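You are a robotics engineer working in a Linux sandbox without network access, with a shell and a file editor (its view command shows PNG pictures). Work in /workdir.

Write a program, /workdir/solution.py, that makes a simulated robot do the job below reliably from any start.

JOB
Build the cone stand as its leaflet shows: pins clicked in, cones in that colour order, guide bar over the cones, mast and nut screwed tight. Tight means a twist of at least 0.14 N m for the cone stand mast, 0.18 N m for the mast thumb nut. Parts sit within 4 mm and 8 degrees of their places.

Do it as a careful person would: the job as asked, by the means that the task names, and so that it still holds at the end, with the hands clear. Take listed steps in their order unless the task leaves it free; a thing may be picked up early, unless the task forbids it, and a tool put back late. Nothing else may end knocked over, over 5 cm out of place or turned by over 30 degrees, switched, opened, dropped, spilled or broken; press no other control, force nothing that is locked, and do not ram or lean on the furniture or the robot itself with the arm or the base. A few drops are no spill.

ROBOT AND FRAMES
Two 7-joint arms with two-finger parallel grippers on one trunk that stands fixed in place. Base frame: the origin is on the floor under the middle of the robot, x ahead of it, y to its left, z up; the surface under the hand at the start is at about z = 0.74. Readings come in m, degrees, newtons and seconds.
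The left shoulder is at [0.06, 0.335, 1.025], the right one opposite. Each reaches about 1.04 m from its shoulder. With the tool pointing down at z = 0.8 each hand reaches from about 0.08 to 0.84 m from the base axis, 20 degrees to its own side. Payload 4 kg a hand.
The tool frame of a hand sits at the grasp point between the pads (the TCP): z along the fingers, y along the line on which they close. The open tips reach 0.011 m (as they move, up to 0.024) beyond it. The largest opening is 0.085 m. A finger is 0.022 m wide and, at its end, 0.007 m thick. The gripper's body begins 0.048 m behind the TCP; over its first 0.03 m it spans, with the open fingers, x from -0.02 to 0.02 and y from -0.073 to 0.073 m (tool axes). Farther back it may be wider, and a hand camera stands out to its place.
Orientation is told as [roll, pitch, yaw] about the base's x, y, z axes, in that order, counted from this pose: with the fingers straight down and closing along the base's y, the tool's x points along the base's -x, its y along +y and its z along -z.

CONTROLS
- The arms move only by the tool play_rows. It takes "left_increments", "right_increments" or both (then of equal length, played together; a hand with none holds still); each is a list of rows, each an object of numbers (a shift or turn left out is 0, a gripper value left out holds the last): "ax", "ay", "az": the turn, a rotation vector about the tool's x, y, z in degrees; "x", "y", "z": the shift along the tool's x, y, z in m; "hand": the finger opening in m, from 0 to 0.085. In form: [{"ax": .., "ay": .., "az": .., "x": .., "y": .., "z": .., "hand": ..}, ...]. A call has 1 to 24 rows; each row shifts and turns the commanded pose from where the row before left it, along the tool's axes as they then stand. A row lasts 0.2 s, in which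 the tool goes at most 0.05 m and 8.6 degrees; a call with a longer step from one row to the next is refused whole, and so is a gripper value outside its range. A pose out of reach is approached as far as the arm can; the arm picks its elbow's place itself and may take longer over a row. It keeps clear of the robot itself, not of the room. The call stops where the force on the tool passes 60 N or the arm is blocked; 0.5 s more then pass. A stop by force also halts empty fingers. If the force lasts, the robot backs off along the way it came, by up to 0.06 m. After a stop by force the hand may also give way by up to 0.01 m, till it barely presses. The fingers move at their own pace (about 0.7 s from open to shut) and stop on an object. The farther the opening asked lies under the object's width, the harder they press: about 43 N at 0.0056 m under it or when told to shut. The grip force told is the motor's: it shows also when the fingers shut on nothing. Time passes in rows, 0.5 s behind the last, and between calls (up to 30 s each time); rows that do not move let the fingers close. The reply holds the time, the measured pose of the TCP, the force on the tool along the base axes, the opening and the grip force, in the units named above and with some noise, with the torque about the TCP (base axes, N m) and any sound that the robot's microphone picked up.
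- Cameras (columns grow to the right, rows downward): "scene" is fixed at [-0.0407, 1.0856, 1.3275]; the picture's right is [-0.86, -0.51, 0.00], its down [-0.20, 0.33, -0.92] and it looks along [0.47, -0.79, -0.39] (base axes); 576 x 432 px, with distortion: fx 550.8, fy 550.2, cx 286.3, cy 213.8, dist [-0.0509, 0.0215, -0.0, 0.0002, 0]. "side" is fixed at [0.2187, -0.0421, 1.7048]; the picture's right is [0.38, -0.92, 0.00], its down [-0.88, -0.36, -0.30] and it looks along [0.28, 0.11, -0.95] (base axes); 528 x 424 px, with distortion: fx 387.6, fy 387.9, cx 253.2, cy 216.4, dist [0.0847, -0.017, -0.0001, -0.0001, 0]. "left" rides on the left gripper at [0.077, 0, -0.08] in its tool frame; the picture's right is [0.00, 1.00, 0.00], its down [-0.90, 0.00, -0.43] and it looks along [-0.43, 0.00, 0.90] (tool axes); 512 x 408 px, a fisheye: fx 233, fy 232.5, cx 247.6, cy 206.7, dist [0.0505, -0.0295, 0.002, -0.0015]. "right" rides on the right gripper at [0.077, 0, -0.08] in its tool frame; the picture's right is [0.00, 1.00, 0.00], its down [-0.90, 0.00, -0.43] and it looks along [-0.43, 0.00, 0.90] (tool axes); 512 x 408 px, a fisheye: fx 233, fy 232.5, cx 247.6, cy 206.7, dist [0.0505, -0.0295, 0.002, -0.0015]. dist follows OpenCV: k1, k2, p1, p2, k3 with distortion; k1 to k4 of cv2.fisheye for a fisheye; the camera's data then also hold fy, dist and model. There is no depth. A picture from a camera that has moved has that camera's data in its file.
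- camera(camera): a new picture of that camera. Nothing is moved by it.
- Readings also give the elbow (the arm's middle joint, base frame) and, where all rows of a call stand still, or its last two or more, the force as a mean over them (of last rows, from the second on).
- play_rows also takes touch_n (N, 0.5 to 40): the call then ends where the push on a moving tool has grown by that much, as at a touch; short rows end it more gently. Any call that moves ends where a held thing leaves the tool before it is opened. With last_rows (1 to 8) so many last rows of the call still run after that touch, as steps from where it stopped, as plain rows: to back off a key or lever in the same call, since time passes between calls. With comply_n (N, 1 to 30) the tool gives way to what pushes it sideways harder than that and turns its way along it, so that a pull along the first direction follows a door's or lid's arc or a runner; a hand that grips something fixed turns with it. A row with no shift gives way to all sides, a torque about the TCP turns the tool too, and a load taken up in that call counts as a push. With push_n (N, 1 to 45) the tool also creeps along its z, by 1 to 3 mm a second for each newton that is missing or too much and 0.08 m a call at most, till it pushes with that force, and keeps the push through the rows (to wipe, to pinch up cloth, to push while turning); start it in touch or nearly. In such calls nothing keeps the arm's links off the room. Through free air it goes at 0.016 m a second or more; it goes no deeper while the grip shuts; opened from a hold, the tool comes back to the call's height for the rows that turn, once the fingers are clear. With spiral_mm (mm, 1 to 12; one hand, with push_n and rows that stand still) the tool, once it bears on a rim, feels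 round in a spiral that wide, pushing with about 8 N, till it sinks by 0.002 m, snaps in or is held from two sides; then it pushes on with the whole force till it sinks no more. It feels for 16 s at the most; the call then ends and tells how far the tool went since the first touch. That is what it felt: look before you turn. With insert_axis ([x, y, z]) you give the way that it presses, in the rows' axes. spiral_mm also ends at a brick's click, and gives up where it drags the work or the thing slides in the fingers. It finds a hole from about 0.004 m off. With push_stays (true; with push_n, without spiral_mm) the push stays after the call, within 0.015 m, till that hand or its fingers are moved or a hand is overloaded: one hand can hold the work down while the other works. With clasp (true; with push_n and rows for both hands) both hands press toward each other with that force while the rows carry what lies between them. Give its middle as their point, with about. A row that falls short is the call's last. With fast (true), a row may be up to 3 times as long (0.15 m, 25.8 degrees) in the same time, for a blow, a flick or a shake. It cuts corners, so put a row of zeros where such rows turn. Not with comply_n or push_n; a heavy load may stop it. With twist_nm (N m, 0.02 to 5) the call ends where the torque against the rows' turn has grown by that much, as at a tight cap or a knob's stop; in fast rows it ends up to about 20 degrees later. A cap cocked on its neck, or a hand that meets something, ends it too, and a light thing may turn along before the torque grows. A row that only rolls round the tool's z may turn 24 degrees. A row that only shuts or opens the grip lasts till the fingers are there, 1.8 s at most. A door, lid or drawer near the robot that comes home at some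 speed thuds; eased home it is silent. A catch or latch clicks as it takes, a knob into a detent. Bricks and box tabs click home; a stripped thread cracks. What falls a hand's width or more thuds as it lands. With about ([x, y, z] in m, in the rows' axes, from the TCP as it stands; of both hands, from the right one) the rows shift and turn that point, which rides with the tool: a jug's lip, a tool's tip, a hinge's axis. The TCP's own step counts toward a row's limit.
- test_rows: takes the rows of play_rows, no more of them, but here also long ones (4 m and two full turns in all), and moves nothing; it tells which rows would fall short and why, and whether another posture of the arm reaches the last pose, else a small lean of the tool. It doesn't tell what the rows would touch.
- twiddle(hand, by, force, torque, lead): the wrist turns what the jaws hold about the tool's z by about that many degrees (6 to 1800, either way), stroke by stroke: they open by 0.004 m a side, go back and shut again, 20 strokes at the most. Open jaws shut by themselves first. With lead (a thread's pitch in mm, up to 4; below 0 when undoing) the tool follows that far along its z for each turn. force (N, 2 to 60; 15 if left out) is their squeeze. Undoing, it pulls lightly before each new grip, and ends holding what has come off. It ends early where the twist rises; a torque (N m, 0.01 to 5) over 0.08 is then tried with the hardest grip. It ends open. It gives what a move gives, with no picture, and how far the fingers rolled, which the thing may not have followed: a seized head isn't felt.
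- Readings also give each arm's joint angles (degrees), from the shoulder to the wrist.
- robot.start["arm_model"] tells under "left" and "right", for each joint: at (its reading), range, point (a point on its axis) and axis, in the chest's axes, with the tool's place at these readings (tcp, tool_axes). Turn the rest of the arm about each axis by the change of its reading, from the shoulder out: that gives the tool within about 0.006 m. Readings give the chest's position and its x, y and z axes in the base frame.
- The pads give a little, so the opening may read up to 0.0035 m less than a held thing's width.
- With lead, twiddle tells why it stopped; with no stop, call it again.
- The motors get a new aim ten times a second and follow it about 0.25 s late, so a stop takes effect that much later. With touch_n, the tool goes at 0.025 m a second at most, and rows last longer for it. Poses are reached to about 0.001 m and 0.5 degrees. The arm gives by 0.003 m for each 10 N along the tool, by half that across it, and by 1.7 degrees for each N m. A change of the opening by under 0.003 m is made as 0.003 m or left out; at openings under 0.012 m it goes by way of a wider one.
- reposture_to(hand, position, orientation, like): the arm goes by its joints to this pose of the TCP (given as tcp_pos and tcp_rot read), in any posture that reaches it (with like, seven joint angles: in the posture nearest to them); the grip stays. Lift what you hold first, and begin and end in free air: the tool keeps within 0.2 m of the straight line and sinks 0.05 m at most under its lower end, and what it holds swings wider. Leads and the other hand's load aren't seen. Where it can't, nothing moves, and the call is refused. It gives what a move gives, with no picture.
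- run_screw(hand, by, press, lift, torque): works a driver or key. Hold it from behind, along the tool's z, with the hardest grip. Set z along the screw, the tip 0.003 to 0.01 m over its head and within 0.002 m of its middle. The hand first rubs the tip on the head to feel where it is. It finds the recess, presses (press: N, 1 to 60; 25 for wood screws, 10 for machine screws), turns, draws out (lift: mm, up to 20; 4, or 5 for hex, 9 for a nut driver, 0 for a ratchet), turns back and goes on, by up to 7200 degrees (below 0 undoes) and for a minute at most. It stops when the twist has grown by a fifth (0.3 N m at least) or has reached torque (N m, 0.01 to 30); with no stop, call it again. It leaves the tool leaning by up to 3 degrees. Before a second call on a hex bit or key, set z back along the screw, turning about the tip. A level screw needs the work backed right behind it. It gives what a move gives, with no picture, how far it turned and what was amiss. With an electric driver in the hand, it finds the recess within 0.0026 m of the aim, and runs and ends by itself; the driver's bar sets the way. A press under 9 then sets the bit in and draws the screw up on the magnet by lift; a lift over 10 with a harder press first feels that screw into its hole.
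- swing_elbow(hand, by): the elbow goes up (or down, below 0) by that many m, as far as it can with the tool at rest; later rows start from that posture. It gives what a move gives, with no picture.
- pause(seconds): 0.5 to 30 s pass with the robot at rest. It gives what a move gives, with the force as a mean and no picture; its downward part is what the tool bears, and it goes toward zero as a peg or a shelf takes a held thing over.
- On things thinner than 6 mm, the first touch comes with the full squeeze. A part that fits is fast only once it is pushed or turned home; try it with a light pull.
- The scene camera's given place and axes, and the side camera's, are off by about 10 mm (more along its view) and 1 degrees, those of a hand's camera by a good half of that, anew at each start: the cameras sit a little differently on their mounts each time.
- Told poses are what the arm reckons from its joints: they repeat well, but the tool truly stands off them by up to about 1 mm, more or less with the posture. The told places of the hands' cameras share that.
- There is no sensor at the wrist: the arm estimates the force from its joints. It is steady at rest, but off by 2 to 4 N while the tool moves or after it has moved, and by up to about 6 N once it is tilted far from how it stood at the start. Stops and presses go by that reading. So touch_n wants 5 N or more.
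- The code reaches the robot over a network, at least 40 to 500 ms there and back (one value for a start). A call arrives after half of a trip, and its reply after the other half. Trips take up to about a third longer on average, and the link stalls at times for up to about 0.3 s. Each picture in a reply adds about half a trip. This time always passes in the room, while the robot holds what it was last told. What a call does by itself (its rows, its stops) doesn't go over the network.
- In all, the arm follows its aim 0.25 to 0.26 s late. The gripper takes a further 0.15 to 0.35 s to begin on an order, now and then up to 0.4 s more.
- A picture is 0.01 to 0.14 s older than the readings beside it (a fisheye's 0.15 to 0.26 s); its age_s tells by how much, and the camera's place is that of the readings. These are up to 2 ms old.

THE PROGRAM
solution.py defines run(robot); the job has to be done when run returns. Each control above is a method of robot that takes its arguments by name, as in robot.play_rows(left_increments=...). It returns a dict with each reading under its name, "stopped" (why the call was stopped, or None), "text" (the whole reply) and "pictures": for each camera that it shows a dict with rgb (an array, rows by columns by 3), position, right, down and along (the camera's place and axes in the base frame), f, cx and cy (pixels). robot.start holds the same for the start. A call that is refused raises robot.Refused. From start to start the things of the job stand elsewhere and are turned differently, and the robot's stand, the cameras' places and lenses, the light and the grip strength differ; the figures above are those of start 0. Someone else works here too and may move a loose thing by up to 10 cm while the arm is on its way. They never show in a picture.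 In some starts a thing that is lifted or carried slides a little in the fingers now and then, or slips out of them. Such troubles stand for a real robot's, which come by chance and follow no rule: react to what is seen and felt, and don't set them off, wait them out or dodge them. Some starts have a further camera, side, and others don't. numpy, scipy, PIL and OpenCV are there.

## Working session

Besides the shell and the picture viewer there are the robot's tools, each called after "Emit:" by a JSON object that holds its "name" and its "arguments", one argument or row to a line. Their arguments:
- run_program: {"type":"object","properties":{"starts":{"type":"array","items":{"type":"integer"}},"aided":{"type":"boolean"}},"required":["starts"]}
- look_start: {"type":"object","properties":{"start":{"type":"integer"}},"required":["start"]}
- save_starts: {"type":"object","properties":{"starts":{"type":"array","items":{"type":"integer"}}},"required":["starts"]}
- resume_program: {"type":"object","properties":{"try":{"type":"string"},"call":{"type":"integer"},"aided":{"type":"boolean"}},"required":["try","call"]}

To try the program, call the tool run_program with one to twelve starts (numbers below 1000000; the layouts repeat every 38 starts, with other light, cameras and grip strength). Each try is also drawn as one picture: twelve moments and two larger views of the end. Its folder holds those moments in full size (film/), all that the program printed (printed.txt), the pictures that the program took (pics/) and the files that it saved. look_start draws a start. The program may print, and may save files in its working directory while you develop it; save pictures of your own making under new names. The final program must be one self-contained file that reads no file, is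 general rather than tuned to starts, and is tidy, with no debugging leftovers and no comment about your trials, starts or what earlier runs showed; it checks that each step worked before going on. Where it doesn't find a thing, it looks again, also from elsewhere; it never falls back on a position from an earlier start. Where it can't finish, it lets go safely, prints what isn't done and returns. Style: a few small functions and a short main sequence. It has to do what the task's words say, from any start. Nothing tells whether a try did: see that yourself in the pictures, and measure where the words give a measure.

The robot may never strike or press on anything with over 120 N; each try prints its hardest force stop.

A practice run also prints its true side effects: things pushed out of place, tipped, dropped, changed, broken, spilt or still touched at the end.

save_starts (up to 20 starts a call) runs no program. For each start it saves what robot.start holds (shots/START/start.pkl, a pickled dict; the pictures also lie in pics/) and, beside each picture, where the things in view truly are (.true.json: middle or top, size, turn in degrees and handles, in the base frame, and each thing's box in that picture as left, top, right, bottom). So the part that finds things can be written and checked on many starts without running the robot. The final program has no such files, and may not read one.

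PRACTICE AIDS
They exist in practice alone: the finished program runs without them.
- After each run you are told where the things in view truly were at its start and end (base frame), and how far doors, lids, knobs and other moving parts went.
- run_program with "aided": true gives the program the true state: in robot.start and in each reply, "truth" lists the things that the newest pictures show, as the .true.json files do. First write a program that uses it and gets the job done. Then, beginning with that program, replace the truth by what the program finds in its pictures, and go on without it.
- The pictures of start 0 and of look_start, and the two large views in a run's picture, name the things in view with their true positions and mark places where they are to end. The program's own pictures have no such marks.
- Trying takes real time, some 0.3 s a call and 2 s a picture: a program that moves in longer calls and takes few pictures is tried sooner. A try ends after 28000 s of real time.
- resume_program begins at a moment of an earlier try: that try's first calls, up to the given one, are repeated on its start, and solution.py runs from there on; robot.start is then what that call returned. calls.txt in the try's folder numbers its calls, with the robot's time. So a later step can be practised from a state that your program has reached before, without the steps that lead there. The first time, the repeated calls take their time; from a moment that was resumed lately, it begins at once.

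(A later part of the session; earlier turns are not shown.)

```bash
cd /workdir && ls && wc -l src/* && cat build.sh && cat src/10_head.py src/20_things.py
```

```text
build.sh
dev
old
pics
py
runs
shots
solution.py
src
start0
tmp
truth.py
   37 src/10_head.py
  119 src/20_things.py
  164 src/30_hand.py
  261 src/40_eyes.py
   70 src/40_truth.py
  151 src/45_scene.py
  197 src/50_plan.py
  434 src/60_job.py
   36 src/90_dev.py
 1469 total
cd /workdir; cat src/10_head.py src/20_things.py src/30_hand.py src/40_eyes.py src/45_scene.py src/50_plan.py src/60_job.py > tmp/all.py
if [ "$1" = final ]; then grep -v '# dev$' tmp/all.py | sed -E 's/, label=None//; s/(scene\.look\(hand), "[a-z ]*"( \+ thing\.kind)?\)/\1)/' > solution.py; else cat tmp/all.py src/90_dev.py $1 > solution.py; fi
"""Builds the cone stand: mast, pins, holders, cones, guide bar and nut, in the leaflet's order.

Lengths are in metres and angles in degrees. A pose is (x, y, z, heading, lean). That of a thing is
taken at its foot, and it stands upright at lean 0. That of a hand is taken between the pad ends; its
camera is on the side of the heading, and the fingers lean that way. The jaws close along a level line.
"""
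from collections import namedtuple
from contextlib import suppress
from itertools import permutations

import cv2
import numpy as np
from scipy.sparse.csgraph import dijkstra
from scipy.spatial.transform import Rotation

TABLE = 0.74
UP = np.array([0, 0, 1.0, 0, 0])


class Setback(Exception):
    """A step went wrong and may be tried again after a new look."""


def axes(heading, lean=0.0):
    """The forward, left and up axes of a pose, as columns."""
    heading, lean = np.broadcast_arrays(np.radians(heading), np.radians(lean))
    out = np.stack([np.cos(heading), np.sin(heading), 0 * heading], -1)
    cos, sin = np.cos(lean)[..., None], np.sin(lean)[..., None]
    forward, up = out * cos + UP[:3] * sin, UP[:3] * cos - out * sin
    return np.stack([forward, np.cross(up, forward), up], -1)


def spaced(start, end, step):
    count = np.ceil(np.linalg.norm(np.subtract(end, start)) / step)
    return np.linspace(start, end, int(count) + 1)


# ---------------------------------------------------------------- the kit

def disc(z0, z1, r0, r1=None):
    return 0, 0, 0, 0, z0, z1, r0, r1 or r0


def box(x, y, length, width, z0, z1, corner=1):
    return x, y, length / 2 - corner, width / 2 - corner, z0, z1, corner, corner


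COLOURS = ["orange", "teal", "pink"]
SHAPES = {kind: np.array(slabs) / 1000 for kind, slabs in {
    "table": [box(0, 0, 4000, 4000, -100, 0)],
    "base": [box(0, 0, 206, 114.5, 4.5, 16, corner=12.5)],
    "block": [box(0, 0, 190, 44, 2, 25, corner=5)],
    "mast": [disc(12, 38, 12), disc(38, 195, 5), disc(195, 200, 9), disc(200, 226, 3)],
    "pin": [disc(10, 79, 6.3), disc(0, 10, 4)],
    "holder": [disc(1, 5, 26.5), disc(5, 42, 12.3), disc(42, 45, 10)],
    "bar": [disc(1, 11.5, 10.7), box(30, 0, 60, 12.6, 1, 9), box(60, 0, 16.4, 160, 0, 9)],
    "nut": [disc(4, 15, 11.6)],
    "leaflet": [box(96 + 11 * step, 220, 196 - 22 * step, 880, 38 * step, 38 * step + 38) for step in range(7)],
    # The leaflet's two dark red pictures, up its slope and to the left.
    "print": [box(222, 150, 24, 86, 0, 1), box(63, -102, 38, 123, 0, 1, corner=6), box(34, -102, 40, 123, 0, 1, corner=6)],
    **dict.fromkeys(COLOURS, [disc(4.5, 82.5, 25.4, 16.6), disc(0, 4.5, 26.5), disc(82.5, 98, 13, 11)])}.items()}
MAST_HOLE = (0, 0.0385)
PIN_HOLES = [(-0.07, -0.0215), (0, -0.0215), (0.07, -0.0215)]
BLOCK_SEATS = {"mast": [(0.07, 0, 0.016)], "pin": [(0.015, 0, 0.016), (-0.03, 0, 0.016), (-0.075, 0, 0.016)]}
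LEAFLET_LEAN = 60.3
DRAWN_CONES = [(0.043, 0.121, 0), (0.042, 0.101, 0), (0.038, 0.083, 0)]  # on the leaflet, in the order of PIN_HOLES

# The height of the foot and the lean of a part that lies on its side.
LYING = {"mast": (0.012, 91), "pin": (0.006, 90), "holder": (0.026, 110.5), "nut": (0.0125, 90),
         **dict.fromkeys(COLOURS, (0.0263, 96.6))}
ATTITUDES = {"bar": [(0, 0)], **{kind: [lying, (0, 0)] for kind, lying in LYING.items()}}

# Leans of the hand against an upright part, each with a cost. The steep ones serve for fallen parts.
LEANS = {0: 0, 15: 0.5, 25: 1.3, 35: 2.5, 45: 4, 55: 6, 65: 9}
STEEP_LEANS = {55: 0, 90: 0, -90: 0, -40: 0.5, 65: 0.5, 45: 0.5, -50: 1, -25: 1,
               **dict.fromkeys((75, 105, 120, 135, 150, -65, -77, -105, -120, -135), 1.5)}

# Places to take a part, best first: its width there and the height of the pads' lowest edge on it.
# Studs are taken low, so that they don't pivot in the fingers while they feel for their holes.
GRIPS = {"mast": [(0.010, low) for low in (0.041, 0.048, 0.056)],
         "pin": [(0.012, low) for low in (0.032, 0.046, 0.060)],
         "holder": [(0.025, 0.024)], "nut": [(0.025, 0.0015)], **dict.fromkeys(COLOURS, [(0.022, 0.088)])}
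LYING_GRIPS = {"mast": [(0.010, low) for low in (0.045, 0.065, 0.09, 0.125, 0.16)],
               "pin": [(0.012, low) for low in (0.032, 0.018, 0.046, 0.060, 0.004)],
               "holder": [(0.025, 0.015), (0.025, 0.025)], "nut": [(0.025, -0.002)],
               **dict.fromkeys(COLOURS, [(0.043, 0.035), (0.022, 0.085), (0.038, 0.056), (0.047, 0.014)])}
COLLAR = (0.018, 0.186)


def outline_distance(slab, local, z):
    """Level distance from points in a thing's own frame to a slab's outline at height z; inside is below 0."""
    x, y, half_length, half_width, z0, z1, r0, r1 = slab
    dx, dy = abs(local[..., 0] - x) - half_length, abs(local[..., 1] - y) - half_width
    radius = r0 + (r1 - r0) * np.clip((z - z0) / max(z1 - z0, 1e-9), 0, 1)
    return np.hypot(np.maximum(dx, 0), np.maximum(dy, 0)) + np.minimum(np.maximum(dx, dy), 0) - radius


def rim(slab, step, least):
    """Points round the core of a slab, at height 0, and the outward direction at each."""
    x, y, half_length, half_width, _, _, radius, _ = slab
    corners = np.repeat([(1, -1), (1, 1), (-1, 1), (-1, -1), (1, -1)], 2, axis=0)[1:] * (half_length, half_width)
    knots = np.c_[corners, np.arange(9) // 2 * np.pi / 2 * radius]
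    arcs = np.r_[0, np.cumsum(np.linalg.norm(np.diff(knots, axis=0), axis=1))]
    along = np.linspace(0, arcs[-1], max(int(arcs[-1] / step), least), endpoint=False)
    dx, dy, turn = (np.interp(along, arcs, column) for column in knots.T)
    return np.c_[x + dx, y + dy, 0 * dx], axes(np.degrees(turn / radius))[..., 0]


def rings(slab, step, rise, least):
    """Closed lines of points round a slab, from its foot to its top."""
    core, ways = rim(slab, step, least)
    z, radius = np.linspace(slab[[4, 6]], slab[[5, 7]], int((slab[5] - slab[4]) / rise) + 2).T[..., None, None]
    return core + radius * ways + z * UP[:3]


class Thing:
    def __init__(self, kind, pose=None, seat=None):
        self.kind, self.slabs, self.height = kind, SHAPES[kind], SHAPES[kind][:, 5].max()
        self.pose = np.array(np.zeros(5) if pose is None else pose, float)
        self.seat = seat  # the thing that it sits in, and its place there
        self.home = None  # where it was first found
        self.lost, self.held, self.fallen, self.turned = pose is None and not seat, False, False, 0

    def root(self):
        return self.seat[0] if self.seat else self

    def place(self, x, y, z=0.0, turn=0.0):
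        """The pose of something that stands at (x, y, z) of this thing's frame."""
        return self.pose + np.r_[axes(*self.pose[3:]) @ [x, y, z], turn, 0]

    def local(self, points):
        return (points - self.pose[:3]) @ axes(*self.pose[3:])

    def distance(self, points):
        local = self.local(points)
        z = local[..., 2]
        return np.min([np.hypot(np.maximum(outline_distance(slab, local, z), 0), z - np.clip(z, slab[4], slab[5]))
                       for slab in self.slabs], axis=0)

    def world(self, local):
        return self.pose[:3] + local @ axes(*self.pose[3:]).T

    def skin(self):
        """Points all over its sides, in its own frame."""
        return np.concatenate([np.concatenate(rings(slab, 0.02, 0.015, 8)) for slab in self.slabs])

    def lying(self):
        return abs(self.pose[4]) > 45

    def top(self):
        return self.pose[2] + (self.slabs[:, 6].max() if self.lying() else self.height)


TABLE_TOP = Thing("table", UP * TABLE)
```

```bash
cd /workdir && cat src/60_job.py
```

```text
# ---------------------------------------------------------------- the steps

SURVEY = np.array([(0.47, 0.18, 1.07, -160, 0), (0.52, 0.16, 1.07, -90, 15), (0.47, 0.22, 1.07, -20, 5),
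                   (0.66, 0.16, 1.07, -10, 25), (0.55, 0.12, 1.07, 75, 15)])


class Job:
    def __init__(self, robot):
        self.hands = [Hand(robot, "left"), Hand(robot, "right")]
        self.scene = Scene(robot, self.hands)
        self.tried = []  # the hands and leans taken so far in this step
        self.random, self.aside = np.random.default_rng(0), 0  # to look from elsewhere for what wasn't found

    def way(self, hand, goal):
        return route(hand, hand.pose, goal, laden_balls(hand.pose, hand.opening, hand.held), self.scene.known(but=hand.held))

    def travel(self, hand, goal):
        """Brings a hand to a pose, with the other hand out of the way."""
        for other in self.hands:
            if other is not hand and np.linalg.norm(other.pose[:3] - other.rest[:3]) > 0.05:
                self.park(other)
        if hand.twisted() and not hand.held:
            self.park(hand)
        poses = self.way(hand, goal)
        if poses is None:
            raise Setback(f"the {hand.name} hand finds no clear way")
        hand.go(*poses)
        hand.hover = goal[2]

    def park(self, hand):
        aside = np.r_[hand.rest[:3], hand.pose[3:]]
        for goal in (aside, hand.rest)[::1 if hand.twisted() else -1]:
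            poses = self.way(hand, goal)
            if poses is not None:
                hand.move(*poses)
                break
        if np.linalg.norm(hand.pose[:3] - hand.rest[:3]) > 0.1:
            raise Setback(f"the {hand.name} hand can't get out of the way")
        if hand.twisted():
            note("UNTWIST", hand.name, hand.joints)  # dev
            hand.untwist()
            note("   ->", hand.joints, hand.pose)  # dev

    def survey(self):
        """Looks over the table from high up till all the kit is found, and at what has fallen from close by."""
        views = []
        for _ in range(2):
            for hand in sorted(self.hands, key=lambda hand: -np.linalg.norm(hand.pose[:3] - hand.rest[:3])):
                for pose in [] if hand.held else (SURVEY + self.aside) * [1, hand.side, 1, hand.side, 1]:
                    if hand.strain(pose) < 1:
                        self.travel(hand, pose)
                        views.append(self.scene.look(hand, "survey"))
            missing = self.scene.take_stock(views)
            if not missing:
                break
            self.aside = self.random.uniform((-0.03, -0.05, -0.08, -20, 0), (0.08, 0.15, 0, 20, 0))
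        else:
            raise Setback(f"the {missing[0].kind} is nowhere to be seen")
        self.aside = 0
        for thing in self.scene.loose():
            if thing.fallen:
                self.scene.measure_fallen(thing, self.look_round(thing), views)
        note("stock", [(t.kind, error(t)) for t in self.scene.known()])  # dev
        return views

    def look_round(self, thing):
        """Pictures of a thing from close by and from all sides, by both hands."""
        views, middle = [], thing.world(UP[:3] * thing.height / 2)
        for hand in [hand for hand in self.hands if not hand.held]:
            for turn in (120, 40, -40, -120):
                poses = np.array([np.r_[middle[:2] + back * (hand.shoulder[:2] - middle[:2]), z,
                                        hand.bearing(middle) + turn * hand.side, 0]
                                  for back in np.arange(0, 0.4, 0.04) for z in (0.86, 0.9, 0.94)])
                clear = clearance(poses, hand_balls(hand.opening), self.scene.known())
                for pose in poses[(hand.strain(poses) < 0.97) & (clear > 0.03)][:1]:
                    if self.way(hand, pose) is not None:
                        self.travel(hand, pose)
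                        views.append(self.scene.look(hand, "calibrate"))
        return views

    def prepare(self):
        """Finds the kit, and from close views of the base how the cameras truly sit."""
        for hand in self.hands:
            hand.go(np.r_[hand.pose[:2], 1.08, hand.pose[3:]])
        self.scene.calibrate(self.survey() + self.look_round(self.scene.base))
        note("mounts", np.array(self.scene.mounts) * [57, 57, 57, 1e3, 1e3, 1e3], self.scene.cone_order)  # dev

    def confirm(self, hand, thing):
        gone = self.scene.confirm(self.scene.look(hand, "confirm " + thing.kind), thing.root())
        if gone:
            raise Setback(f"the {gone[0].kind} has been moved")

    def pick(self, hand, thing, hold, heading):
        """Takes the thing and lifts it clear of its seat."""
        self.tried.append((hand, hold.lean))
        pose = hand_pose(thing.pose, hold, heading)
        self.travel(hand, pose + UP * max(over(thing, pose), min(TRAVEL - pose[2], 0.1)))
        hand.grip(hold.opening)
        self.confirm(hand, thing)
        pose = hand_pose(thing.pose, hold, heading)
        hand.go(pose + UP * over(thing, pose), within=0.001)
        self.confirm(hand, thing)
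        if hold.turn is not None or thing.lying():
            heading += (thing.pose[3] - heading + 90) % 180 - 90
        pose = hand_pose(thing.pose, hold, heading)
        if hand.lower(pose + UP * 0.001, touch=8) > 0.004:
            raise Setback(f"the fingers met something at the {thing.kind}")
        hand.go(pose, within=0.0008)
        hand.grip(0)
        if not -0.004 < hand.opening - hold.width < 0.003:
            note("opening", hand.opening)  # dev
            if thing.seat and hand.opening < hold.width / 2:
                thing.seat, thing.lost = None, True
            raise Setback(f"the fingers missed the {thing.kind}")
        hand.take(thing, hold)
        self.scene.look(hand, "gripped")  # dev
        hand.move(pose + UP * 0.015, step=0.008)
        hand.go(pose + UP * 0.04)
        self.scene.look(hand, "lifted")  # dev

    def fetch(self, thing, goal, rise):
        """Picks the thing up so that it can be taken to the goal, if need be by way of a better place on the table."""
        for _ in range(4):
            others = self.scene.known(but=thing)
            takes = list(grasps(self.hands, thing, others, self.tried))
            cost, hand, hold, heading = plan_transfer(thing, takes, goal, rise, others)
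            awkward = cost + 20 * (thing.fallen and thing.kind not in BLOCK_SEATS)
            relay_cost, spot, first = plan_relay(self.hands, thing, takes if awkward > 12 else [], goal, rise, others)
            if relay_cost + 5 < awkward:
                note("relay", thing.kind, round(cost, 1), round(relay_cost, 1), spot, first[0].name, first[1].offset, first[1].lean, first[2])  # dev
                self.pick(first[0], thing, *first[1:])
                self.set_down(first[0], spot)
                self.tried = []
            elif cost < np.inf:
                note("plan", thing.kind, round(cost, 1), hand.name, hold.offset[2].round(3), hold.lean, heading, hand.joints)  # dev
                self.pick(hand, thing, hold, heading)
                return hand
            else:
                break
        raise Setback(f"no hand can bring the {thing.kind}")

    def carry(self, hand, goal, rise):
        """Brings the held thing to so far over the goal, and tells the heading that it took for it."""
        headings, costs = rate_headings(hand, Thing(hand.held.kind, goal), hand.hold, rise, self.scene.known(but=hand.held))
        for i in np.argsort(costs + abs(headings - hand.pose[3]) / 200)[:4]:
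            pose = hand_pose(goal, hand.hold, headings[i]) + UP * rise
            if costs[i] < np.inf and self.way(hand, pose) is not None:
                self.travel(hand, pose)
                return headings[i]
        raise Setback(f"the {hand.name} hand can't bring the {hand.held.kind} to its place")

    def set_down(self, hand, spot):
        """Puts the held thing on the table, and looks where it has come to rest."""
        pose = hand_pose(spot, hand.hold, self.carry(hand, spot, 0.06))
        hand.go(pose + UP * 0.03)
        self.scene.look(hand, "lowering")  # dev
        left = hand.lower(pose - UP * 0.008)
        note("set down", round(left * 1000 - 8, 1))  # dev
        thing = hand.held
        self.release(hand)
        self.scene.look(hand, "fitted down")  # dev
        thing.pose = spot.copy()
        thing.fallen = thing.lost = thing.lying()
        self.survey()

    def put_aside(self, hand):
        """Stands the held thing on a free spot; a mast or pin is laid there as flat as the hand can."""
        thing, others = hand.held, self.scene.known(but=hand.held)
        attitudes = [(TABLE, thing.pose[3], 0)]
        if thing.kind in BLOCK_SEATS:
            lean = min(max(69 - hand.hold.lean, 51 + hand.hold.lean), 90)
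            attitudes = [(TABLE + LYING[thing.kind][0], heading, lean) for heading in range(0, 360, 45)]
        for attitude in attitudes:
            for spot in free_spots(thing, attitude, others):
                if (rate_headings(hand, Thing(thing.kind, spot), hand.hold, 0.06, others)[1] < 9).any():
                    return self.set_down(hand, spot)

    def release(self, hand):
        thing = hand.let_go()
        hand.grip(hand.hold.opening)
        hand.go(hand.pose + UP * over(thing, hand.pose))

    def feel_rim(self, hand, seated, rim, aside):
        """Sets the held part down just beside its seat, and tells how much higher than thought the hand is then."""
        beside = seated + np.r_[aside, rim, 0, 0]
        hand.go(beside + UP * 0.008)
        higher = hand.lower(beside - UP * 0.012) - 0.012
        note("rim", round(higher * 1000, 1))  # dev
        if higher < -0.009:
            raise Setback(f"the {hand.held.kind} doesn't meet its seat")
        return higher

    def peck(self, hand, aim, rim, count, spacing):
        """Lowers the held part where it meets its seat, and further to each side till it sinks in. Tells if it did."""
        depth = np.clip(rim / 2, 0.0028, 0.008)
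        for number in range(count):
            spot = aim + np.r_[spacing * np.sqrt(number) * axes(137.5 * number)[:, 0], 0, 0]
            hand.rise_to(aim[2] + 0.005)
            hand.go(spot + UP * 0.005, within=0.0008)
            hand.lower(spot - UP * (rim + 0.008))
            if 0.0004 < aim[2] - hand.pose[2] < depth:
                hand.lower(spot - UP * (rim + 0.008), touch=10)
            note("peck", number, (hand.pose - aim)[:3] * 1000)  # dev
            if aim[2] - hand.pose[2] > depth:
                return True
        return False

    def spiral(self, hand, aim):
        """Slides the held stud round on the base till it sinks in. Tells if it did."""
        hand.rise_to(aim[2] + 0.005)
        hand.go(aim + UP * 0.005)
        hand.lower(aim - UP * 0.012)
        hand.play([{}] * 2, push_n=8, spiral_mm=6, insert_axis=(-hand.axes[2]).tolist())
        note("spiral", (hand.pose - aim)[:3] * 1000, hand.reply["stopped"])  # dev
        return aim[2] - hand.pose[2] > 0.0042

    def find_hole(self, hand, seated, rim):
        """Feels the held stud into its hole in the base, and rights the part if it has pivoted in the fingers."""
        inward = self.scene.base.pose[:2] - seated[:2]
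        aim = seated + UP * (rim + self.feel_rim(hand, seated, rim, 0.008 * inward / np.linalg.norm(inward)))
        if not (self.peck(hand, aim, rim, 24, 0.0007) or self.spiral(hand, aim)):
            raise Setback(f"the {hand.held.kind} doesn't find its hole")
        ahead = axes(seated[3])[:, 0]
        pivoted = (seated - hand.pose)[:3] @ ahead
        if abs(pivoted) > 0.002:
            hand.shift(ahead * (pivoted - 0.002 * np.sign(pivoted)))

    def slip_on(self, hand, seated, rim):
        """Lowers the held part all the way over its post."""
        if rim < 0.01:
            seated = seated + UP * self.feel_rim(hand, seated, rim, 0.006 * axes(seated[3])[:2, 1])
        if not self.peck(hand, seated + UP * rim, rim, *((12, 0.0022) if rim > 0.05 else (40, 0.0007))):
            raise Setback(f"the {hand.held.kind} doesn't find its post")
        for touch in (8, 12):
            if hand.pose[2] > seated[2] + 0.002:
                hand.lower(np.r_[(seated if rim > 0.05 else hand.pose)[:2], seated[2] - 0.009, seated[3:]], touch)
                note("deeper", touch, (hand.pose - seated)[:3] * 1000)  # dev
        if hand.pose[2] > seated[2] + 0.007:
            raise Setback(f"the {hand.held.kind} doesn't go down on its post")

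    def press(self, hand, most):
        """Presses straight down till something snaps in or the hand has sunk so far, and eases off. Tells if it snapped."""
        start, pressed = hand.pose.copy(), np.zeros(3)
        for _ in range(22):
            shift = np.r_[start[:2] - hand.pose[:2], -0.003]
            hand.shift(shift, np.zeros(3))
            pressed += shift
            snapped = "snap" in hand.reply["text"]
            if snapped or hand.force[2] > 48 or hand.pose[2] < start[2] - most:
                break
        note("click", snapped, (hand.pose - start)[:3] * 1000, hand.force)  # dev
        hand.shift(*[(UP[:3] * (hand.pose[2] - start[2]) - pressed) / 2] * 2)
        return snapped

    def press_top(self, hand, pin):
        """Clicks a pin in with the lowest edge of the shut fingertips, for it has slid between them."""
        heading, lean = hand.pose[3:]
        behind = 0.011 * (np.sin(np.radians(lean)) - np.sign(round(lean)) * np.cos(np.radians(lean)))
        pose = np.r_[pin.pose[:3] - behind * axes(heading)[:, 0], heading, lean] + UP * (pin.height + pad_corner(lean))
        hand.go(pose + UP * 0.012, within=0.001)
        hand.grip(0)
        snapped = hand.lower(pose - UP * 0.008) > 0.003 and self.press(hand, 0.012)
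        hand.go(pose + UP * 0.012)
        if not snapped:
            pin.seat, pin.lost = None, True
            raise Setback("the pin doesn't click in")

    def fit(self, kind, hole, z, rim):
        """Puts a part of this kind on its seat, z over the table, which it meets so much higher, and lets go."""
        base = self.scene.base
        seat, rise = (*hole, z, -90), rim + 0.014
        for thing in self.scene.loose():
            if thing.kind == kind and kind not in BLOCK_SEATS and np.linalg.norm((thing.pose - base.place(*seat))[:3]) < 0.008:
                return self.scene.seat(thing, seat)
        hand = next((hand for hand in self.hands if hand.held), None)
        hand = hand or self.fetch(self.scene.next_part(kind), base.place(*seat), rise)
        thing, heading = hand.held, self.carry(hand, base.place(*seat), rise)
        self.confirm(hand, base)
        note("   joints", hand.pose, hand.joints)  # dev
        seated = hand_pose(base.place(*seat), hand.hold, heading)
        if kind in ("mast", "pin"):
            self.find_hole(hand, seated, rim)
        else:
            self.slip_on(hand, seated, rim)
        home = kind != "pin" or self.press(hand, 0.01)
        self.scene.look(hand, "seated")  # dev
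        self.release(hand)
        self.scene.seat(thing, seat)
        if not home:
            self.press_top(hand, thing)
        self.scene.look(hand, "fitted " + kind)  # dev

    def plan_strokes(self, thing, width, low):
        """The hand, hold and first and last heading for the longest strokes round an upright part."""
        others = [other for other in self.scene.known(but=thing) if other.kind != "bar"]
        for lean, least in ((0, 120), (10, 100), (18, 90), (25, 80), (32, 50)):
            for hand in sorted(self.hands, key=lambda hand: np.linalg.norm(hand.shoulder - thing.pose[:3])):
                hold = hold_at(thing, width, low, lean)
                headings, costs = rate_headings(hand, thing, hold, 0, others)
                headings = headings[(costs < 4) & (abs(headings - hand.bearing(thing.pose)) < 145)]
                longest = max(np.split(headings, np.flatnonzero(np.diff(headings) > 10) + 1), key=len)
                if len(longest) and longest[-1] - longest[0] >= least:
                    return hand, hold, longest[-1], longest[0]
        raise Setback(f"no hand can turn the {thing.kind}")

    def screw(self, kind, grip, degrees, pitch, tight):
        """Turns the part, stroke by stroke, till it has gone so many degrees in all; if tight, till its twist stops it."""
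        thing = self.scene.fitted(kind)
        hand, hold, first, last = self.plan_strokes(thing, *grip)
        note("strokes", hand.name, hold.lean, first, last, hand.joints)  # dev
        middle = hand_pose(thing.pose, hold, (first + last) / 2)
        self.travel(hand, middle + UP * over(thing, middle))
        hand.grip(hold.width + 0.012)
        self.confirm(hand, thing)
        if hand.lower(hand_pose(thing.pose, hold, middle[3])) > 0.004:
            raise Setback(f"the fingers met something at the {kind}")
        stops = 0
        while (stops < 2 and thing.turned < degrees + 900) if tight else thing.turned < degrees - 10:
            start = hand_pose(thing.pose, hold, first) - UP * pitch * min(thing.turned, degrees) / 360
            hand.go(start, within=0.001)
            hand.grip(0)
            if abs(hand.opening - hold.width) > 0.004:
                raise Setback(f"the fingers missed the {kind}")
            ending = tight and thing.turned > degrees - 60
            sweep = min(first - last, max(degrees - 50 - thing.turned, 60) if tight else degrees - thing.turned)
            count = int(sweep / (5 if ending else 8.4 if hold.lean else 20)) + 1
            stopped = hand.play([row(turn=-sweep / count * tool_axes(start)[2])] * count, about=[0, 0, PAD], twist_nm=0.3)
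            done = first - hand.pose[3]
            thing.turned += done
            note("  stroke", round(thing.turned), round(done), hand.opening, hand.reply[hand.name + "_grasp_force"], hand.reply[hand.name + "_torque"], bool(stopped), "crack" in hand.reply["text"], hand.joints)  # dev
            stops = stops + 1 if stopped and thing.turned > degrees else 0
            hand.grip(hold.width + 0.012)
            if not hold.lean and done > 20:
                hand.play([row(turn=[0, 0, -done / count])] * count)
        hand.go(np.r_[hand.pose[:3], middle[3:]])
        hand.go(hand.pose + UP * over(thing, hand.pose))
        self.scene.look(hand, "stroke")  # dev
        if tight and stops < 2:
            raise Setback(f"the {kind} doesn't get tight")

    def square_bar(self):
        """Shuts the jaws round the bar's stem where it should lie, which turns it over the cones."""
        bar = self.scene.fitted("bar")
        options = []
        for hand in self.hands:
            for lean in (0, 15, 25, 35):
                for hold in (bar_hold(True, lean, 0), bar_hold(True, lean, 180)):
                    headings, costs = rate_headings(hand, bar, hold, 0.035, self.scene.known(but=bar))
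                    options += [(cost + LEANS[lean], hand, hand_pose(bar.pose, hold, heading))
                                for heading, cost in zip(headings, costs) if cost < np.inf]
        if not options:
            raise Setback("no hand can reach the guide bar")
        _, hand, pose = min(options, key=lambda option: option[0])
        note("square", hand.name, pose)  # dev
        self.travel(hand, pose + UP * 0.035)
        hand.grip(0.045)
        self.scene.look(hand, "square")  # dev
        if hand.lower(pose) > 0.004:
            raise Setback("the fingers met something at the guide bar")
        hand.go(pose, within=0.0006)
        hand.grip(0)
        hand.grip(0.03)
        hand.go(pose + UP * 0.035)
        self.scene.look(hand, "squared")  # dev

    def inspect(self):
        """Looks whether the cones and the bar still sit in their places."""
        missing = self.scene.missed([self.scene.fitted(kind) for kind in (*COLOURS, "bar")], self.survey())
        if missing:
            raise Setback(f"the {missing[0].kind} isn't in its place")

    def back_off(self, hand):
        if not hand.held and hand.opening < 0.06:
            hand.grip(max(hand.opening, 0.01) + 0.012)
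        hand.rise_to(hand.hover)

    def recover(self, failures):
        """After a setback, gets the hands clear, finds what was lost, and puts a held part down for a new grip."""
        for hand in self.hands:
            self.back_off(hand)
        for thing in self.scene.loose():
            thing.lost = thing.fallen
        self.survey()
        for hand in self.hands:
            if hand.held and (hand.held.kind not in BLOCK_SEATS or failures > 1):
                self.put_aside(hand)

    def attempt(self, step, *args):
        self.tried = []
        for failures in range(7):
            try:
                if failures:
                    self.recover(failures)
                return step(*args)
            except Setback as setback:
                note("SETBACK", setback, [hand.joints for hand in self.hands])  # dev
                reason = str(setback)
        raise Setback(reason)

    def withdraw(self):
        """Puts down whatever is held and takes the hands away from the work."""
        for action in (self.back_off, lambda hand: hand.held and self.put_aside(hand), self.park):
            for hand in self.hands:
                with suppress(Setback):
                    action(hand)


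def steps(job):
    yield "finding the kit", job.prepare
    yield "setting the mast in", job.fit, "mast", MAST_HOLE, 0.011, 0.005
    yield "screwing the mast tight", job.screw, "mast", COLLAR, 1450, 0.00125, True
    for number, hole in enumerate(PIN_HOLES, 1):
        yield f"pin {number}", job.fit, "pin", hole, 0.0125, 0.0035
    for number, hole in enumerate(PIN_HOLES, 1):
        yield f"holder {number}", job.fit, "holder", hole, 0.016, 0.070
    for colour, hole in zip(job.scene.cone_order, PIN_HOLES):
        yield f"the {colour} cone", job.fit, colour, hole, 0.021, 0.065
    yield "the guide bar", job.fit, "bar", MAST_HOLE, 0.206, 0.026
    yield "setting the nut on", job.fit, "nut", MAST_HOLE, 0.224, 0.008
    yield "running the nut down", job.screw, "nut", GRIPS["nut"][0], 2040, 0.001, False
    yield "turning the bar over the cones", job.square_bar
    yield "screwing the nut tight", job.screw, "nut", GRIPS["nut"][0], 2190, 0.001, True
    yield "the last look", job.inspect


def run(robot):
    job = Job(robot)
    remaining = steps(job)
    for name, *step in remaining:
        try:
            job.attempt(*step)
        except Setback as setback:
            print(f"Stopped because {setback}. Not done:", ", ".join([name, *(later[0] for later in remaining)]))
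    job.withdraw()
```

```bash
cd /workdir && cat src/30_hand.py src/45_scene.py src/90_dev.py
```

```text
# ---------------------------------------------------------------- the hands

PAD = 0.012  # from the TCP to the middle of the pad ends
UPPER_ARM, FOREARM, HAND_LENGTH = 0.4208, 0.3143, 0.3095 + PAD
PAD_BALLS = 20

# How a hand holds a part: where the pad ends are from its foot (forward, left, up), the hand's lean
# while the part is upright, the part's width, the hand's heading less the part's if that matters,
# and how wide the jaws open round it.
Hold = namedtuple("Hold", "offset lean width turn opening")


def tool_axes(poses):
    return axes(poses[..., 3], poses[..., 4]) * [1, -1, -1]


def hand_balls(opening):
    """Balls (x, y, z, radius) in the tool's axes that fill the hand; the pads come first."""
    gap = 500 * opening
    rods = [((x, side * (gap + 5), 6), (x, side * (gap + 5), -22), 5) for side in (-1, 1) for x in (-6, 6)]
    links = [(gap + 14, -34), (gap + 26, -40), (53 + gap / 4, -76), (32, -100), (14, -80), (gap + 14, -34)]
    rods += [((x, side * a[0], a[1]), (x, side * b[0], b[1]), 10)
             for side in (-1, 1) for x in (-9, 9) for a, b in zip(links, links[1:])]
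    rods += [((0, -22, z), (0, 22, z), 19) for z in (-80, -100)]
    rods += [((0, 0, -130), (0, 0, -160), 41), ((0, 0, -190), (0, 0, -330), 47)]
    rods += [((-52, -8, z), (-52, 8, z), 17) for z in (-124, -146)]
    rods += [((77, 0, -113), (84, 0, -116), 19), ((70, 0, -122), (40, 0, -134), 14)]
    rods += [((x, -36, -171), (x, 36, -171), 17) for x in (50, 68)]
    return np.array([[*point, radius] for a, b, radius in rods for point in spaced(a, b, 1.4 * radius)]) / 1000


def row(shift=(0, 0, 0), turn=(0, 0, 0)):
    return dict(zip(("x", "y", "z", "ax", "ay", "az"), np.round([*shift, *turn], 6).tolist()))


class Hand:
    def __init__(self, robot, name):
        self.robot, self.name = robot, name
        self.side = 1 if name == "left" else -1
        self.shoulder = np.array([0.06, 0.335 * self.side, 1.025])
        self.rest = np.array([0.43, 0.53 * self.side, 1.09, 0, 0])
        self.held, self.hold, self.mount = None, None, np.zeros(6)
        self.hover = 1.08  # the height at which its last way through free air ended
        self.read(robot.start)

    def read(self, reply):
        self.reply = reply
        self.axes = Rotation.from_euler("xyz", reply[self.name + "_tcp_rot"], degrees=True).as_matrix() * [-1, 1, -1]
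        self.tcp = np.array(reply[self.name + "_tcp_pos"])
        self.force = np.array(reply[self.name + "_contact_force"])
        self.opening = reply[self.name + "_grip_width"]
        self.joints = reply[self.name + "_joint angles"]
        heading = np.degrees(np.arctan2(self.axes[0, 1], -self.axes[1, 1]))
        wound = self.bearing(self.tcp) - self.side * self.joints[6]
        lean = np.degrees(np.arctan2(self.axes[2, 0], -self.axes[2, 2]))
        self.pose = np.r_[self.tcp + PAD * self.axes[:, 2], heading + 360 * round((wound - heading) / 360), lean]
        if self.held:
            turn, tilt = self.hold.turn or 0, lean - self.hold.lean
            foot = self.pose[:3] - axes(heading, tilt) @ self.hold.offset
            self.held.pose = np.r_[foot, heading - turn, tilt * np.cos(np.radians(turn))]

    def take(self, thing, hold):
        """Notes how the thing, where it is now, lies in the shut fingers."""
        tilt = thing.pose[4] * np.cos(np.radians(thing.pose[3] - self.pose[3]))
        offset = (self.pose[:3] - thing.pose[:3]) @ axes(self.pose[3], tilt) * [1, 0, 1]
        self.held, self.hold = thing, hold._replace(offset=offset, lean=self.pose[4] - tilt)
        thing.seat, thing.held = None, True
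        self.read(self.reply)

    def bearing(self, points):
        return np.degrees(np.arctan2(points[..., 1] - self.shoulder[1], points[..., 0] - self.shoulder[0]))

    def strain(self, poses):
        """How near the arm, elbow up, comes to the end of its reach or of a joint, or to standing upright; 1 is the end."""
        tool = tool_axes(poses)
        wrist = poses[..., :3] - HAND_LENGTH * tool[..., 2]
        length = np.linalg.norm(wrist - self.shoulder, axis=-1)
        slope = np.degrees(np.arcsin((wrist[..., 2] - self.shoulder[2]) / length))
        upper, fore = (np.degrees(np.arccos(np.clip((length ** 2 + a ** 2 - b ** 2) / (2 * length * a), -1, 1)))
                       for a, b in ((UPPER_ARM, FOREARM), (FOREARM, UPPER_ARM)))
        seen = np.swapaxes(axes(self.bearing(wrist), slope - fore), -1, -2) @ tool
        swivel, bend, roll = np.degrees([np.arctan2(seen[..., 1, 2], -seen[..., 2, 2]),
                                         np.arccos(np.clip(seen[..., 0, 2], -1, 1)),
                                         np.arctan2(seen[..., 0, 1], seen[..., 0, 0])])
        roll = roll + 360 * np.round((poses[..., 3] - self.bearing(wrist) - roll) / 360)
        return np.max([abs(length - 0.498) / 0.218, (slope + upper - 30) / 52,
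                       abs(swivel) / 130, abs(bend - 64) / 48, abs(roll) / 166], axis=0)

    def play(self, rows, **options):
        """Plays the rows and tells why they were stopped, if so."""
        for first in range(0, len(rows), 24):
            self.read(self.robot.play_rows(**{self.name + "_increments": rows[first:first + 24]}, **options))
            stopped = self.reply["stopped"]
            if self.held and (self.opening < self.hold.width / 2 or "left the tool" in (stopped or "")):
                thing = self.let_go()
                thing.lost = True
                raise Setback(f"the {thing.kind} slipped out of the fingers")
            if stopped:
                return stopped
        return None

    def move(self, *poses, step=0.04, **options):
        rows, last, tcp, tool = [], self.pose, self.tcp, self.axes
        for pose in poses:
            count = int(max(np.linalg.norm(pose[:3] - last[:3]) / step, np.linalg.norm(pose[3:] - last[3:]) / 7.8)) + 1
            for between in np.linspace(last, pose, count + 1)[1:]:
                new_tool = tool_axes(between)
                new_tcp = between[:3] - PAD * new_tool[:, 2]
                rows.append(row((new_tcp - tcp) @ tool, Rotation.from_matrix(tool.T @ new_tool).as_rotvec(degrees=True)))
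                tcp, tool = new_tcp, new_tool
            last = pose
        return self.play(rows, **options)

    def go(self, *poses, within=0.003):
        """Moves through free air and makes sure that the hand arrives."""
        for _ in range(3):
            stopped = self.move(*poses)
            off, turned = np.linalg.norm(self.pose[:3] - poses[-1][:3]), abs(self.pose[3:] - poses[-1][3:]).max()
            if stopped or off > 0.015 or turned > 5:
                note("HELD UP", stopped, self.pose, poses[-1], self.joints, [l for l in self.reply['text'].splitlines() if 'reach' in l])  # dev
                raise Setback(f"the {self.name} hand was held up on its way")
            if off < within and turned < 1000 * within:
                return
            poses = poses[-1:]

    def shift(self, *shifts, **options):
        return self.play([row(np.array(shift) @ self.axes) for shift in shifts], **options)

    def rise_to(self, z):
        if self.pose[2] < z - 0.001:
            self.shift(*np.diff(spaced(self.pose[2], z, 0.02))[:, None] * UP[:3])

    def lower(self, pose, touch=7):
        """Goes down to the pose till it touches something, and tells how far above it the hand is."""
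        stopped = self.move(pose, step=0.005, touch_n=touch)
        left = self.pose[2] - pose[2]
        if left > 0.0015 and not stopped:
            self.shift(UP[:3] * left)
        return left

    def let_go(self):
        thing, self.held = self.held, None
        thing.held = False
        return thing

    def grip(self, opening):
        self.play([{"hand": float(opening)}])

    def twisted(self):
        """Whether the shoulder or the wrist has flipped, or the elbow has swung far out of the arm's upright plane."""
        plane = axes(self.bearing(self.pose[:3] - HAND_LENGTH * self.axes[:, 2]))
        aside = (self.reply[self.name + "_elbow"] - self.shoulder) @ plane[:, 1]
        return min(self.joints[1], self.joints[5]) < 0 or abs(aside) > 0.12

    def untwist(self):
        """At the resting pose, brings the arm into its plain posture."""
        aside = -self.side * float(self.bearing(self.rest))
        try:
            self.read(self.robot.reposture_to(hand=self.name, position=(self.rest + PAD * UP)[:3].tolist(),
                                              orientation=[0, 0, 180], like=[aside, 15, 0, 80, 0, 85, -aside]))
        except self.robot.Refused:
            self.read(self.robot.swing_elbow(hand=self.name, by=0.3))


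class Scene:
    """What is known of the things on the table."""

    def __init__(self, robot, hands):
        self.robot, self.mounts = robot, [hand.mount for hand in hands]
        self.things = [Thing(kind) for kind in ("base", "block", "leaflet", *COLOURS, *["holder"] * 3, "bar", "nut")]
        self.base, self.block, self.leaflet = self.things[:3]
        self.things += [Thing(kind, seat=(self.block, seat)) for kind, seats in BLOCK_SEATS.items() for seat in seats]
        self.table, self.cone_order = 0, COLOURS

    def look(self, hand, label=None):
        hand.play([{}])
        reply = self.robot.camera(camera=hand.name)
        record(self, hand, reply, label)  # dev
        return View(hand, reply["pictures"][hand.name])

    def known(self, but=None):
        return [thing for thing in self.things if thing is not but and not thing.root().lost]

    def loose(self):
        return [thing for thing in self.known(but=self.leaflet) if not thing.seat and not thing.held]

    def fitted(self, kind):
        return next(thing for thing in self.things if thing.kind == kind and thing.root() is self.base)

    def next_part(self, kind):
        """The part of this kind to fit next: one that has fallen, else the nearest."""
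        return min((thing for thing in self.known() if thing.kind == kind and thing.root() is not self.base),
                   key=lambda thing: np.linalg.norm(thing.pose[:2] - self.base.pose[:2] * [0.6, 1]) - thing.fallen)

    def seat(self, thing, seat):
        thing.seat, thing.fallen = (self.base, seat), False
        self.settle()

    def settle(self):
        for thing in self.things:
            if thing.seat:
                thing.pose = thing.seat[0].place(*thing.seat[1])

    def candidate(self, kind, views, z=0, lean=0, fallen=False):
        """The likeliest thing of this kind that isn't known yet, and what share of its outline is seen."""
        known, table, tried = self.known(), self.table, []
        for _ in range(4):
            thing = Thing(kind, (0, 0, TABLE + z, 0, lean))
            thing.fallen = fallen
            score = search(thing, views, known + [entry[2] for entry in tried], table)
            table = table * (np.linalg.norm(GRID - thing.pose[:2], axis=-1) > 0.012)
            if fallen:
                prop_up(thing, views)
            _, (share,) = adjust([thing], views, known, (10, 6, 4, 3, 2), self.mounts if not known else ())
            tried.append((score, share, thing))
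            note("   candidate", kind, fallen, round(score, 2), round(share, 2), thing.pose, error(thing))  # dev
            if share > 0.5 and score > 0.12:
                break
        score, share, thing = max(tried, key=lambda entry: entry[0] * entry[1])
        return share * (share > 0.35 and score > 0.08), thing

    def read_leaflet(self, views):
        """Finds the leaflet by its two dark pictures, and reads the order of the cones from it."""
        share, found = self.candidate("print", views, lean=LEAFLET_LEAN)
        spots = found.world(np.array(DRAWN_CONES))
        like = {colour: glance(views, spots, lambda colours: likeness(colours, colour)) for colour in COLOURS}
        note("   order", like)  # dev
        self.cone_order = max(permutations(COLOURS), key=lambda order: sum(like[colour][i] for i, colour in enumerate(order)))
        found.pose[4] = 0
        return share, found

    def right_way_round(self, thing, views):
        """Tells the ends of the base by its holes and those of the block by the mast's dark foot."""
        marks = np.array([(*hole, 0.016) for hole in (MAST_HOLE, *PIN_HOLES)] if thing is self.base else [(0.07, 0, 0.04)])
        light = [glance(views, thing.world(marks * [way, way, 1]), lambda colours: colours[..., 2]).mean() for way in (1, -1)]
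        note("   ends", thing.kind, light)  # dev
        thing.pose[3] += 180 * (light[1] < light[0])

    def whereabouts(self, thing, views):
        """The best find for a part that was seen before: it may have been moved, or have fallen anywhere."""
        finds = [(0, None)]
        if thing.kind not in BLOCK_SEATS:
            share, found = self.candidate(thing.kind, views)
            found.fallen = share < 0.55
            finds.append((1.15 * share, found))
        if finds[-1][0] < 0.8:
            finds += [self.candidate(thing.kind, views, *attitude, fallen=True) for attitude in ATTITUDES[thing.kind]]
        return max(finds, key=lambda find: find[0])

    def locate(self, thing, views):
        if thing is self.leaflet:
            share, found = self.read_leaflet(views)
        elif thing.home is not None and thing.kind in ATTITUDES:
            share, found = self.whereabouts(thing, views)
        else:
            share, found = self.candidate(thing.kind, views)
        if not share:
            return
        before, thing.pose, thing.fallen, thing.lost = thing.pose, found.pose, found.fallen, False
        if thing in (self.base, self.block) and thing.home is None:
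            self.right_way_round(thing, views)
        elif thing in (self.base, self.block):
            thing.pose[3] = before[3] + (thing.pose[3] - before[3] + 90) % 180 - 90
        self.settle()
        for found in self.known():
            found.home = found.pose.copy() if found.home is None else found.home

    def missed(self, things, views):
        """Measures the things anew, and tells which of them are not where they should be seen."""
        counts, shares = adjust(things, views, self.known(), (3, 2)) if things else ([], [])
        note("   stock", [(t.kind, int(c), round(float(s), 2)) for t, c, s in zip(things, counts, shares) if s < 0.5])  # dev
        self.settle()
        return [thing for thing, count, share in zip(things, counts, shares) if count > 30 and share < 0.27]

    def take_stock(self, views):
        """Finds whatever is not where it was, and tells what couldn't be found."""
        self.table = np.maximum(self.table, table_top(views))
        for thing in self.missed(self.loose(), views):
            thing.lost = True
        for thing in self.missed([thing for thing in self.known() if thing.seat and thing.root() is self.block], views):
            thing.seat, thing.lost = None, True
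        for thing in self.things:
            if thing.lost and not thing.seat:
                self.locate(thing, views)
        return [thing for thing in self.things if thing.lost and not thing.seat]

    def calibrate(self, views):
        adjust(self.loose(), views, self.known(), (4, 3, 2, 2), self.mounts)
        self.settle()

    def measure_fallen(self, thing, close, far):
        """Fits a fallen thing either way round, and keeps the way that suits the pictures better."""
        views = close if len(close) > 3 else close + far
        middle = thing.world(UP[:3] * thing.height / 2)
        ways = [thing.pose, np.r_[2 * middle - thing.pose[:3], thing.pose[3] + 180, 180 - thing.pose[4]]][:1 + thing.lying()]
        shares = []
        for thing.pose in ways:
            shares += list(adjust([thing], views, self.known(), (6, 4, 3, 2, 2))[1])
        thing.pose = ways[np.argmax(shares)]
        note("   fallen", thing.kind, np.array(shares), thing.pose, error(thing))  # dev

    def confirm(self, view, target):
        """Measures the target anew from close by, and tells what isn't where it was."""
        near = [thing for thing in self.loose() if np.linalg.norm(thing.pose[:3] - view.picture["position"]) < 0.42]
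        before = [thing.pose.copy() for thing in near]
        counts, shares = adjust(near, [view], self.known(), (5, 3, 2)) if near else ([], [])
        for thing, pose, count, share in zip(near, before, counts, shares):
            thing.lost = count > 30 and share < 0.15
            if thing is target or (share < 0.35 and count > 20): note("   see", thing.kind, thing is target, count, round(share, 2), (thing.pose - pose) * [1e3, 1e3, 1e3, 1, 1], error(thing))  # dev
            if thing is not target or thing.fallen or count < 15 or share < 0.3:
                thing.pose = pose
        self.settle()
        return [thing for thing in near if thing.lost]




# ---- development logging only
import pickle
np.set_printoptions(suppress=True,precision=3,linewidth=250)
NAMES={'cone stand base':'base','cone stand mast':'mast','spool pin':'pin','cone holder':'holder','hemming thread cone':'cone','thread guide bar':'bar','mast thumb nut':'nut','pin block':'block','cone stand leaflet':'leaflet'}
def true_pose(t):
    k=NAMES[t['name']]; p=np.array([*t['centre'][:2],t['foot_top_z'][0],t['yaw'],0],float)
    if k=='bar': p[:3]+=axes(p[3])@[0,0.0288,0]; p[3]-=90
    if k=='block': p[3]+=90
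    if k=='leaflet': p[3]+=90; p[:3]+=axes(p[3])@[-0.0965,0,0]
    return k,p
class _D: n=0; t=0; log=None; truth=[]
def note(*a):
    _D.log=_D.log or open('log.txt','w'); print(f'[{_D.t:.0f}]',*a,file=_D.log,flush=True)
def _k(th): return 'cone' if th.kind in COLOURS else th.kind
def error(th):
    c=[t for t in _D.truth if NAMES[t['name']]==_k(th)] if th.kind!='print' else []
    if not c: return None
    if th.fallen:
        m=th.world(np.array([.0288*(th.kind=='bar'),0,th.height/2])); t=min(c,key=lambda t:np.linalg.norm(m-t['centre']))
        return 'L',((m-t['centre'])*1e3).round(1).tolist(),'tilt',t['tilt']
    p=min((true_pose(t)[1] for t in c),key=lambda p:np.linalg.norm(p[:2]-th.pose[:2]))
    return ((th.pose[:2]-p[:2])*1e3).round(1).tolist()+[round(float((th.pose[3]-p[3]+180)%360-180),1)]*(th.kind in('base','bar','block','leaflet'))
def record(s,hand,r,label):
    _D.t=hand.reply['time']; pic=r['pictures'][hand.name]; truth=r.get('truth',[])
    pickle.dump(dict(pic=pic,hand=hand.name,tcp=hand.tcp,axes=hand.axes,pose=hand.pose,w=hand.opening,truth=truth,label=label,mounts=np.array(s.mounts),held=s.things.index(hand.held) if hand.held else None,hold=tuple(hand.hold or ()),lost=[t.root().lost for t in s.things],things=[(t.kind,t.pose.copy(),t.seat[0].kind if t.seat else None) for t in s.things]),open(f'v{_D.n:03d}.pkl','wb')); _D.n+=1
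    _D.truth=[t for t in truth if t['name'] in NAMES]
    if hand.held:
        c=[t for t in _D.truth if NAMES[t['name']]==_k(hand.held)]
        if c:
            t=min(c,key=lambda t:np.linalg.norm(np.array(t['centre'])-hand.pose[:3])); m=hand.held.world(np.array([.0288*(hand.held.kind=='bar'),0,hand.held.height/2]))
            note(f'v{_D.n-1} {label} {hand.held.kind}: off',np.round((np.array(t['centre'])-m)@axes(hand.pose[3])*1000,1),'tilt',t['tilt'],'w',hand.opening)
    elif label.startswith(('fitted','stroke','square')):
        note(f'v{_D.n-1}',label,' '.join(f"{NAMES[t['name']]}({t['centre'][0]},{t['centre'][1]},{t['foot_top_z'][0]} y{t['yaw']:.0f} t{t['tilt']})" for t in _D.truth if (np.hypot(*(t['centre'][:2]-hand.pose[:2]))<0.05 or 'base' in t['name'] or (t['tilt']>5 and 'leaf' not in t['name']))))
    elif label.startswith('confirm'): note(f'v{_D.n-1}',label)
```

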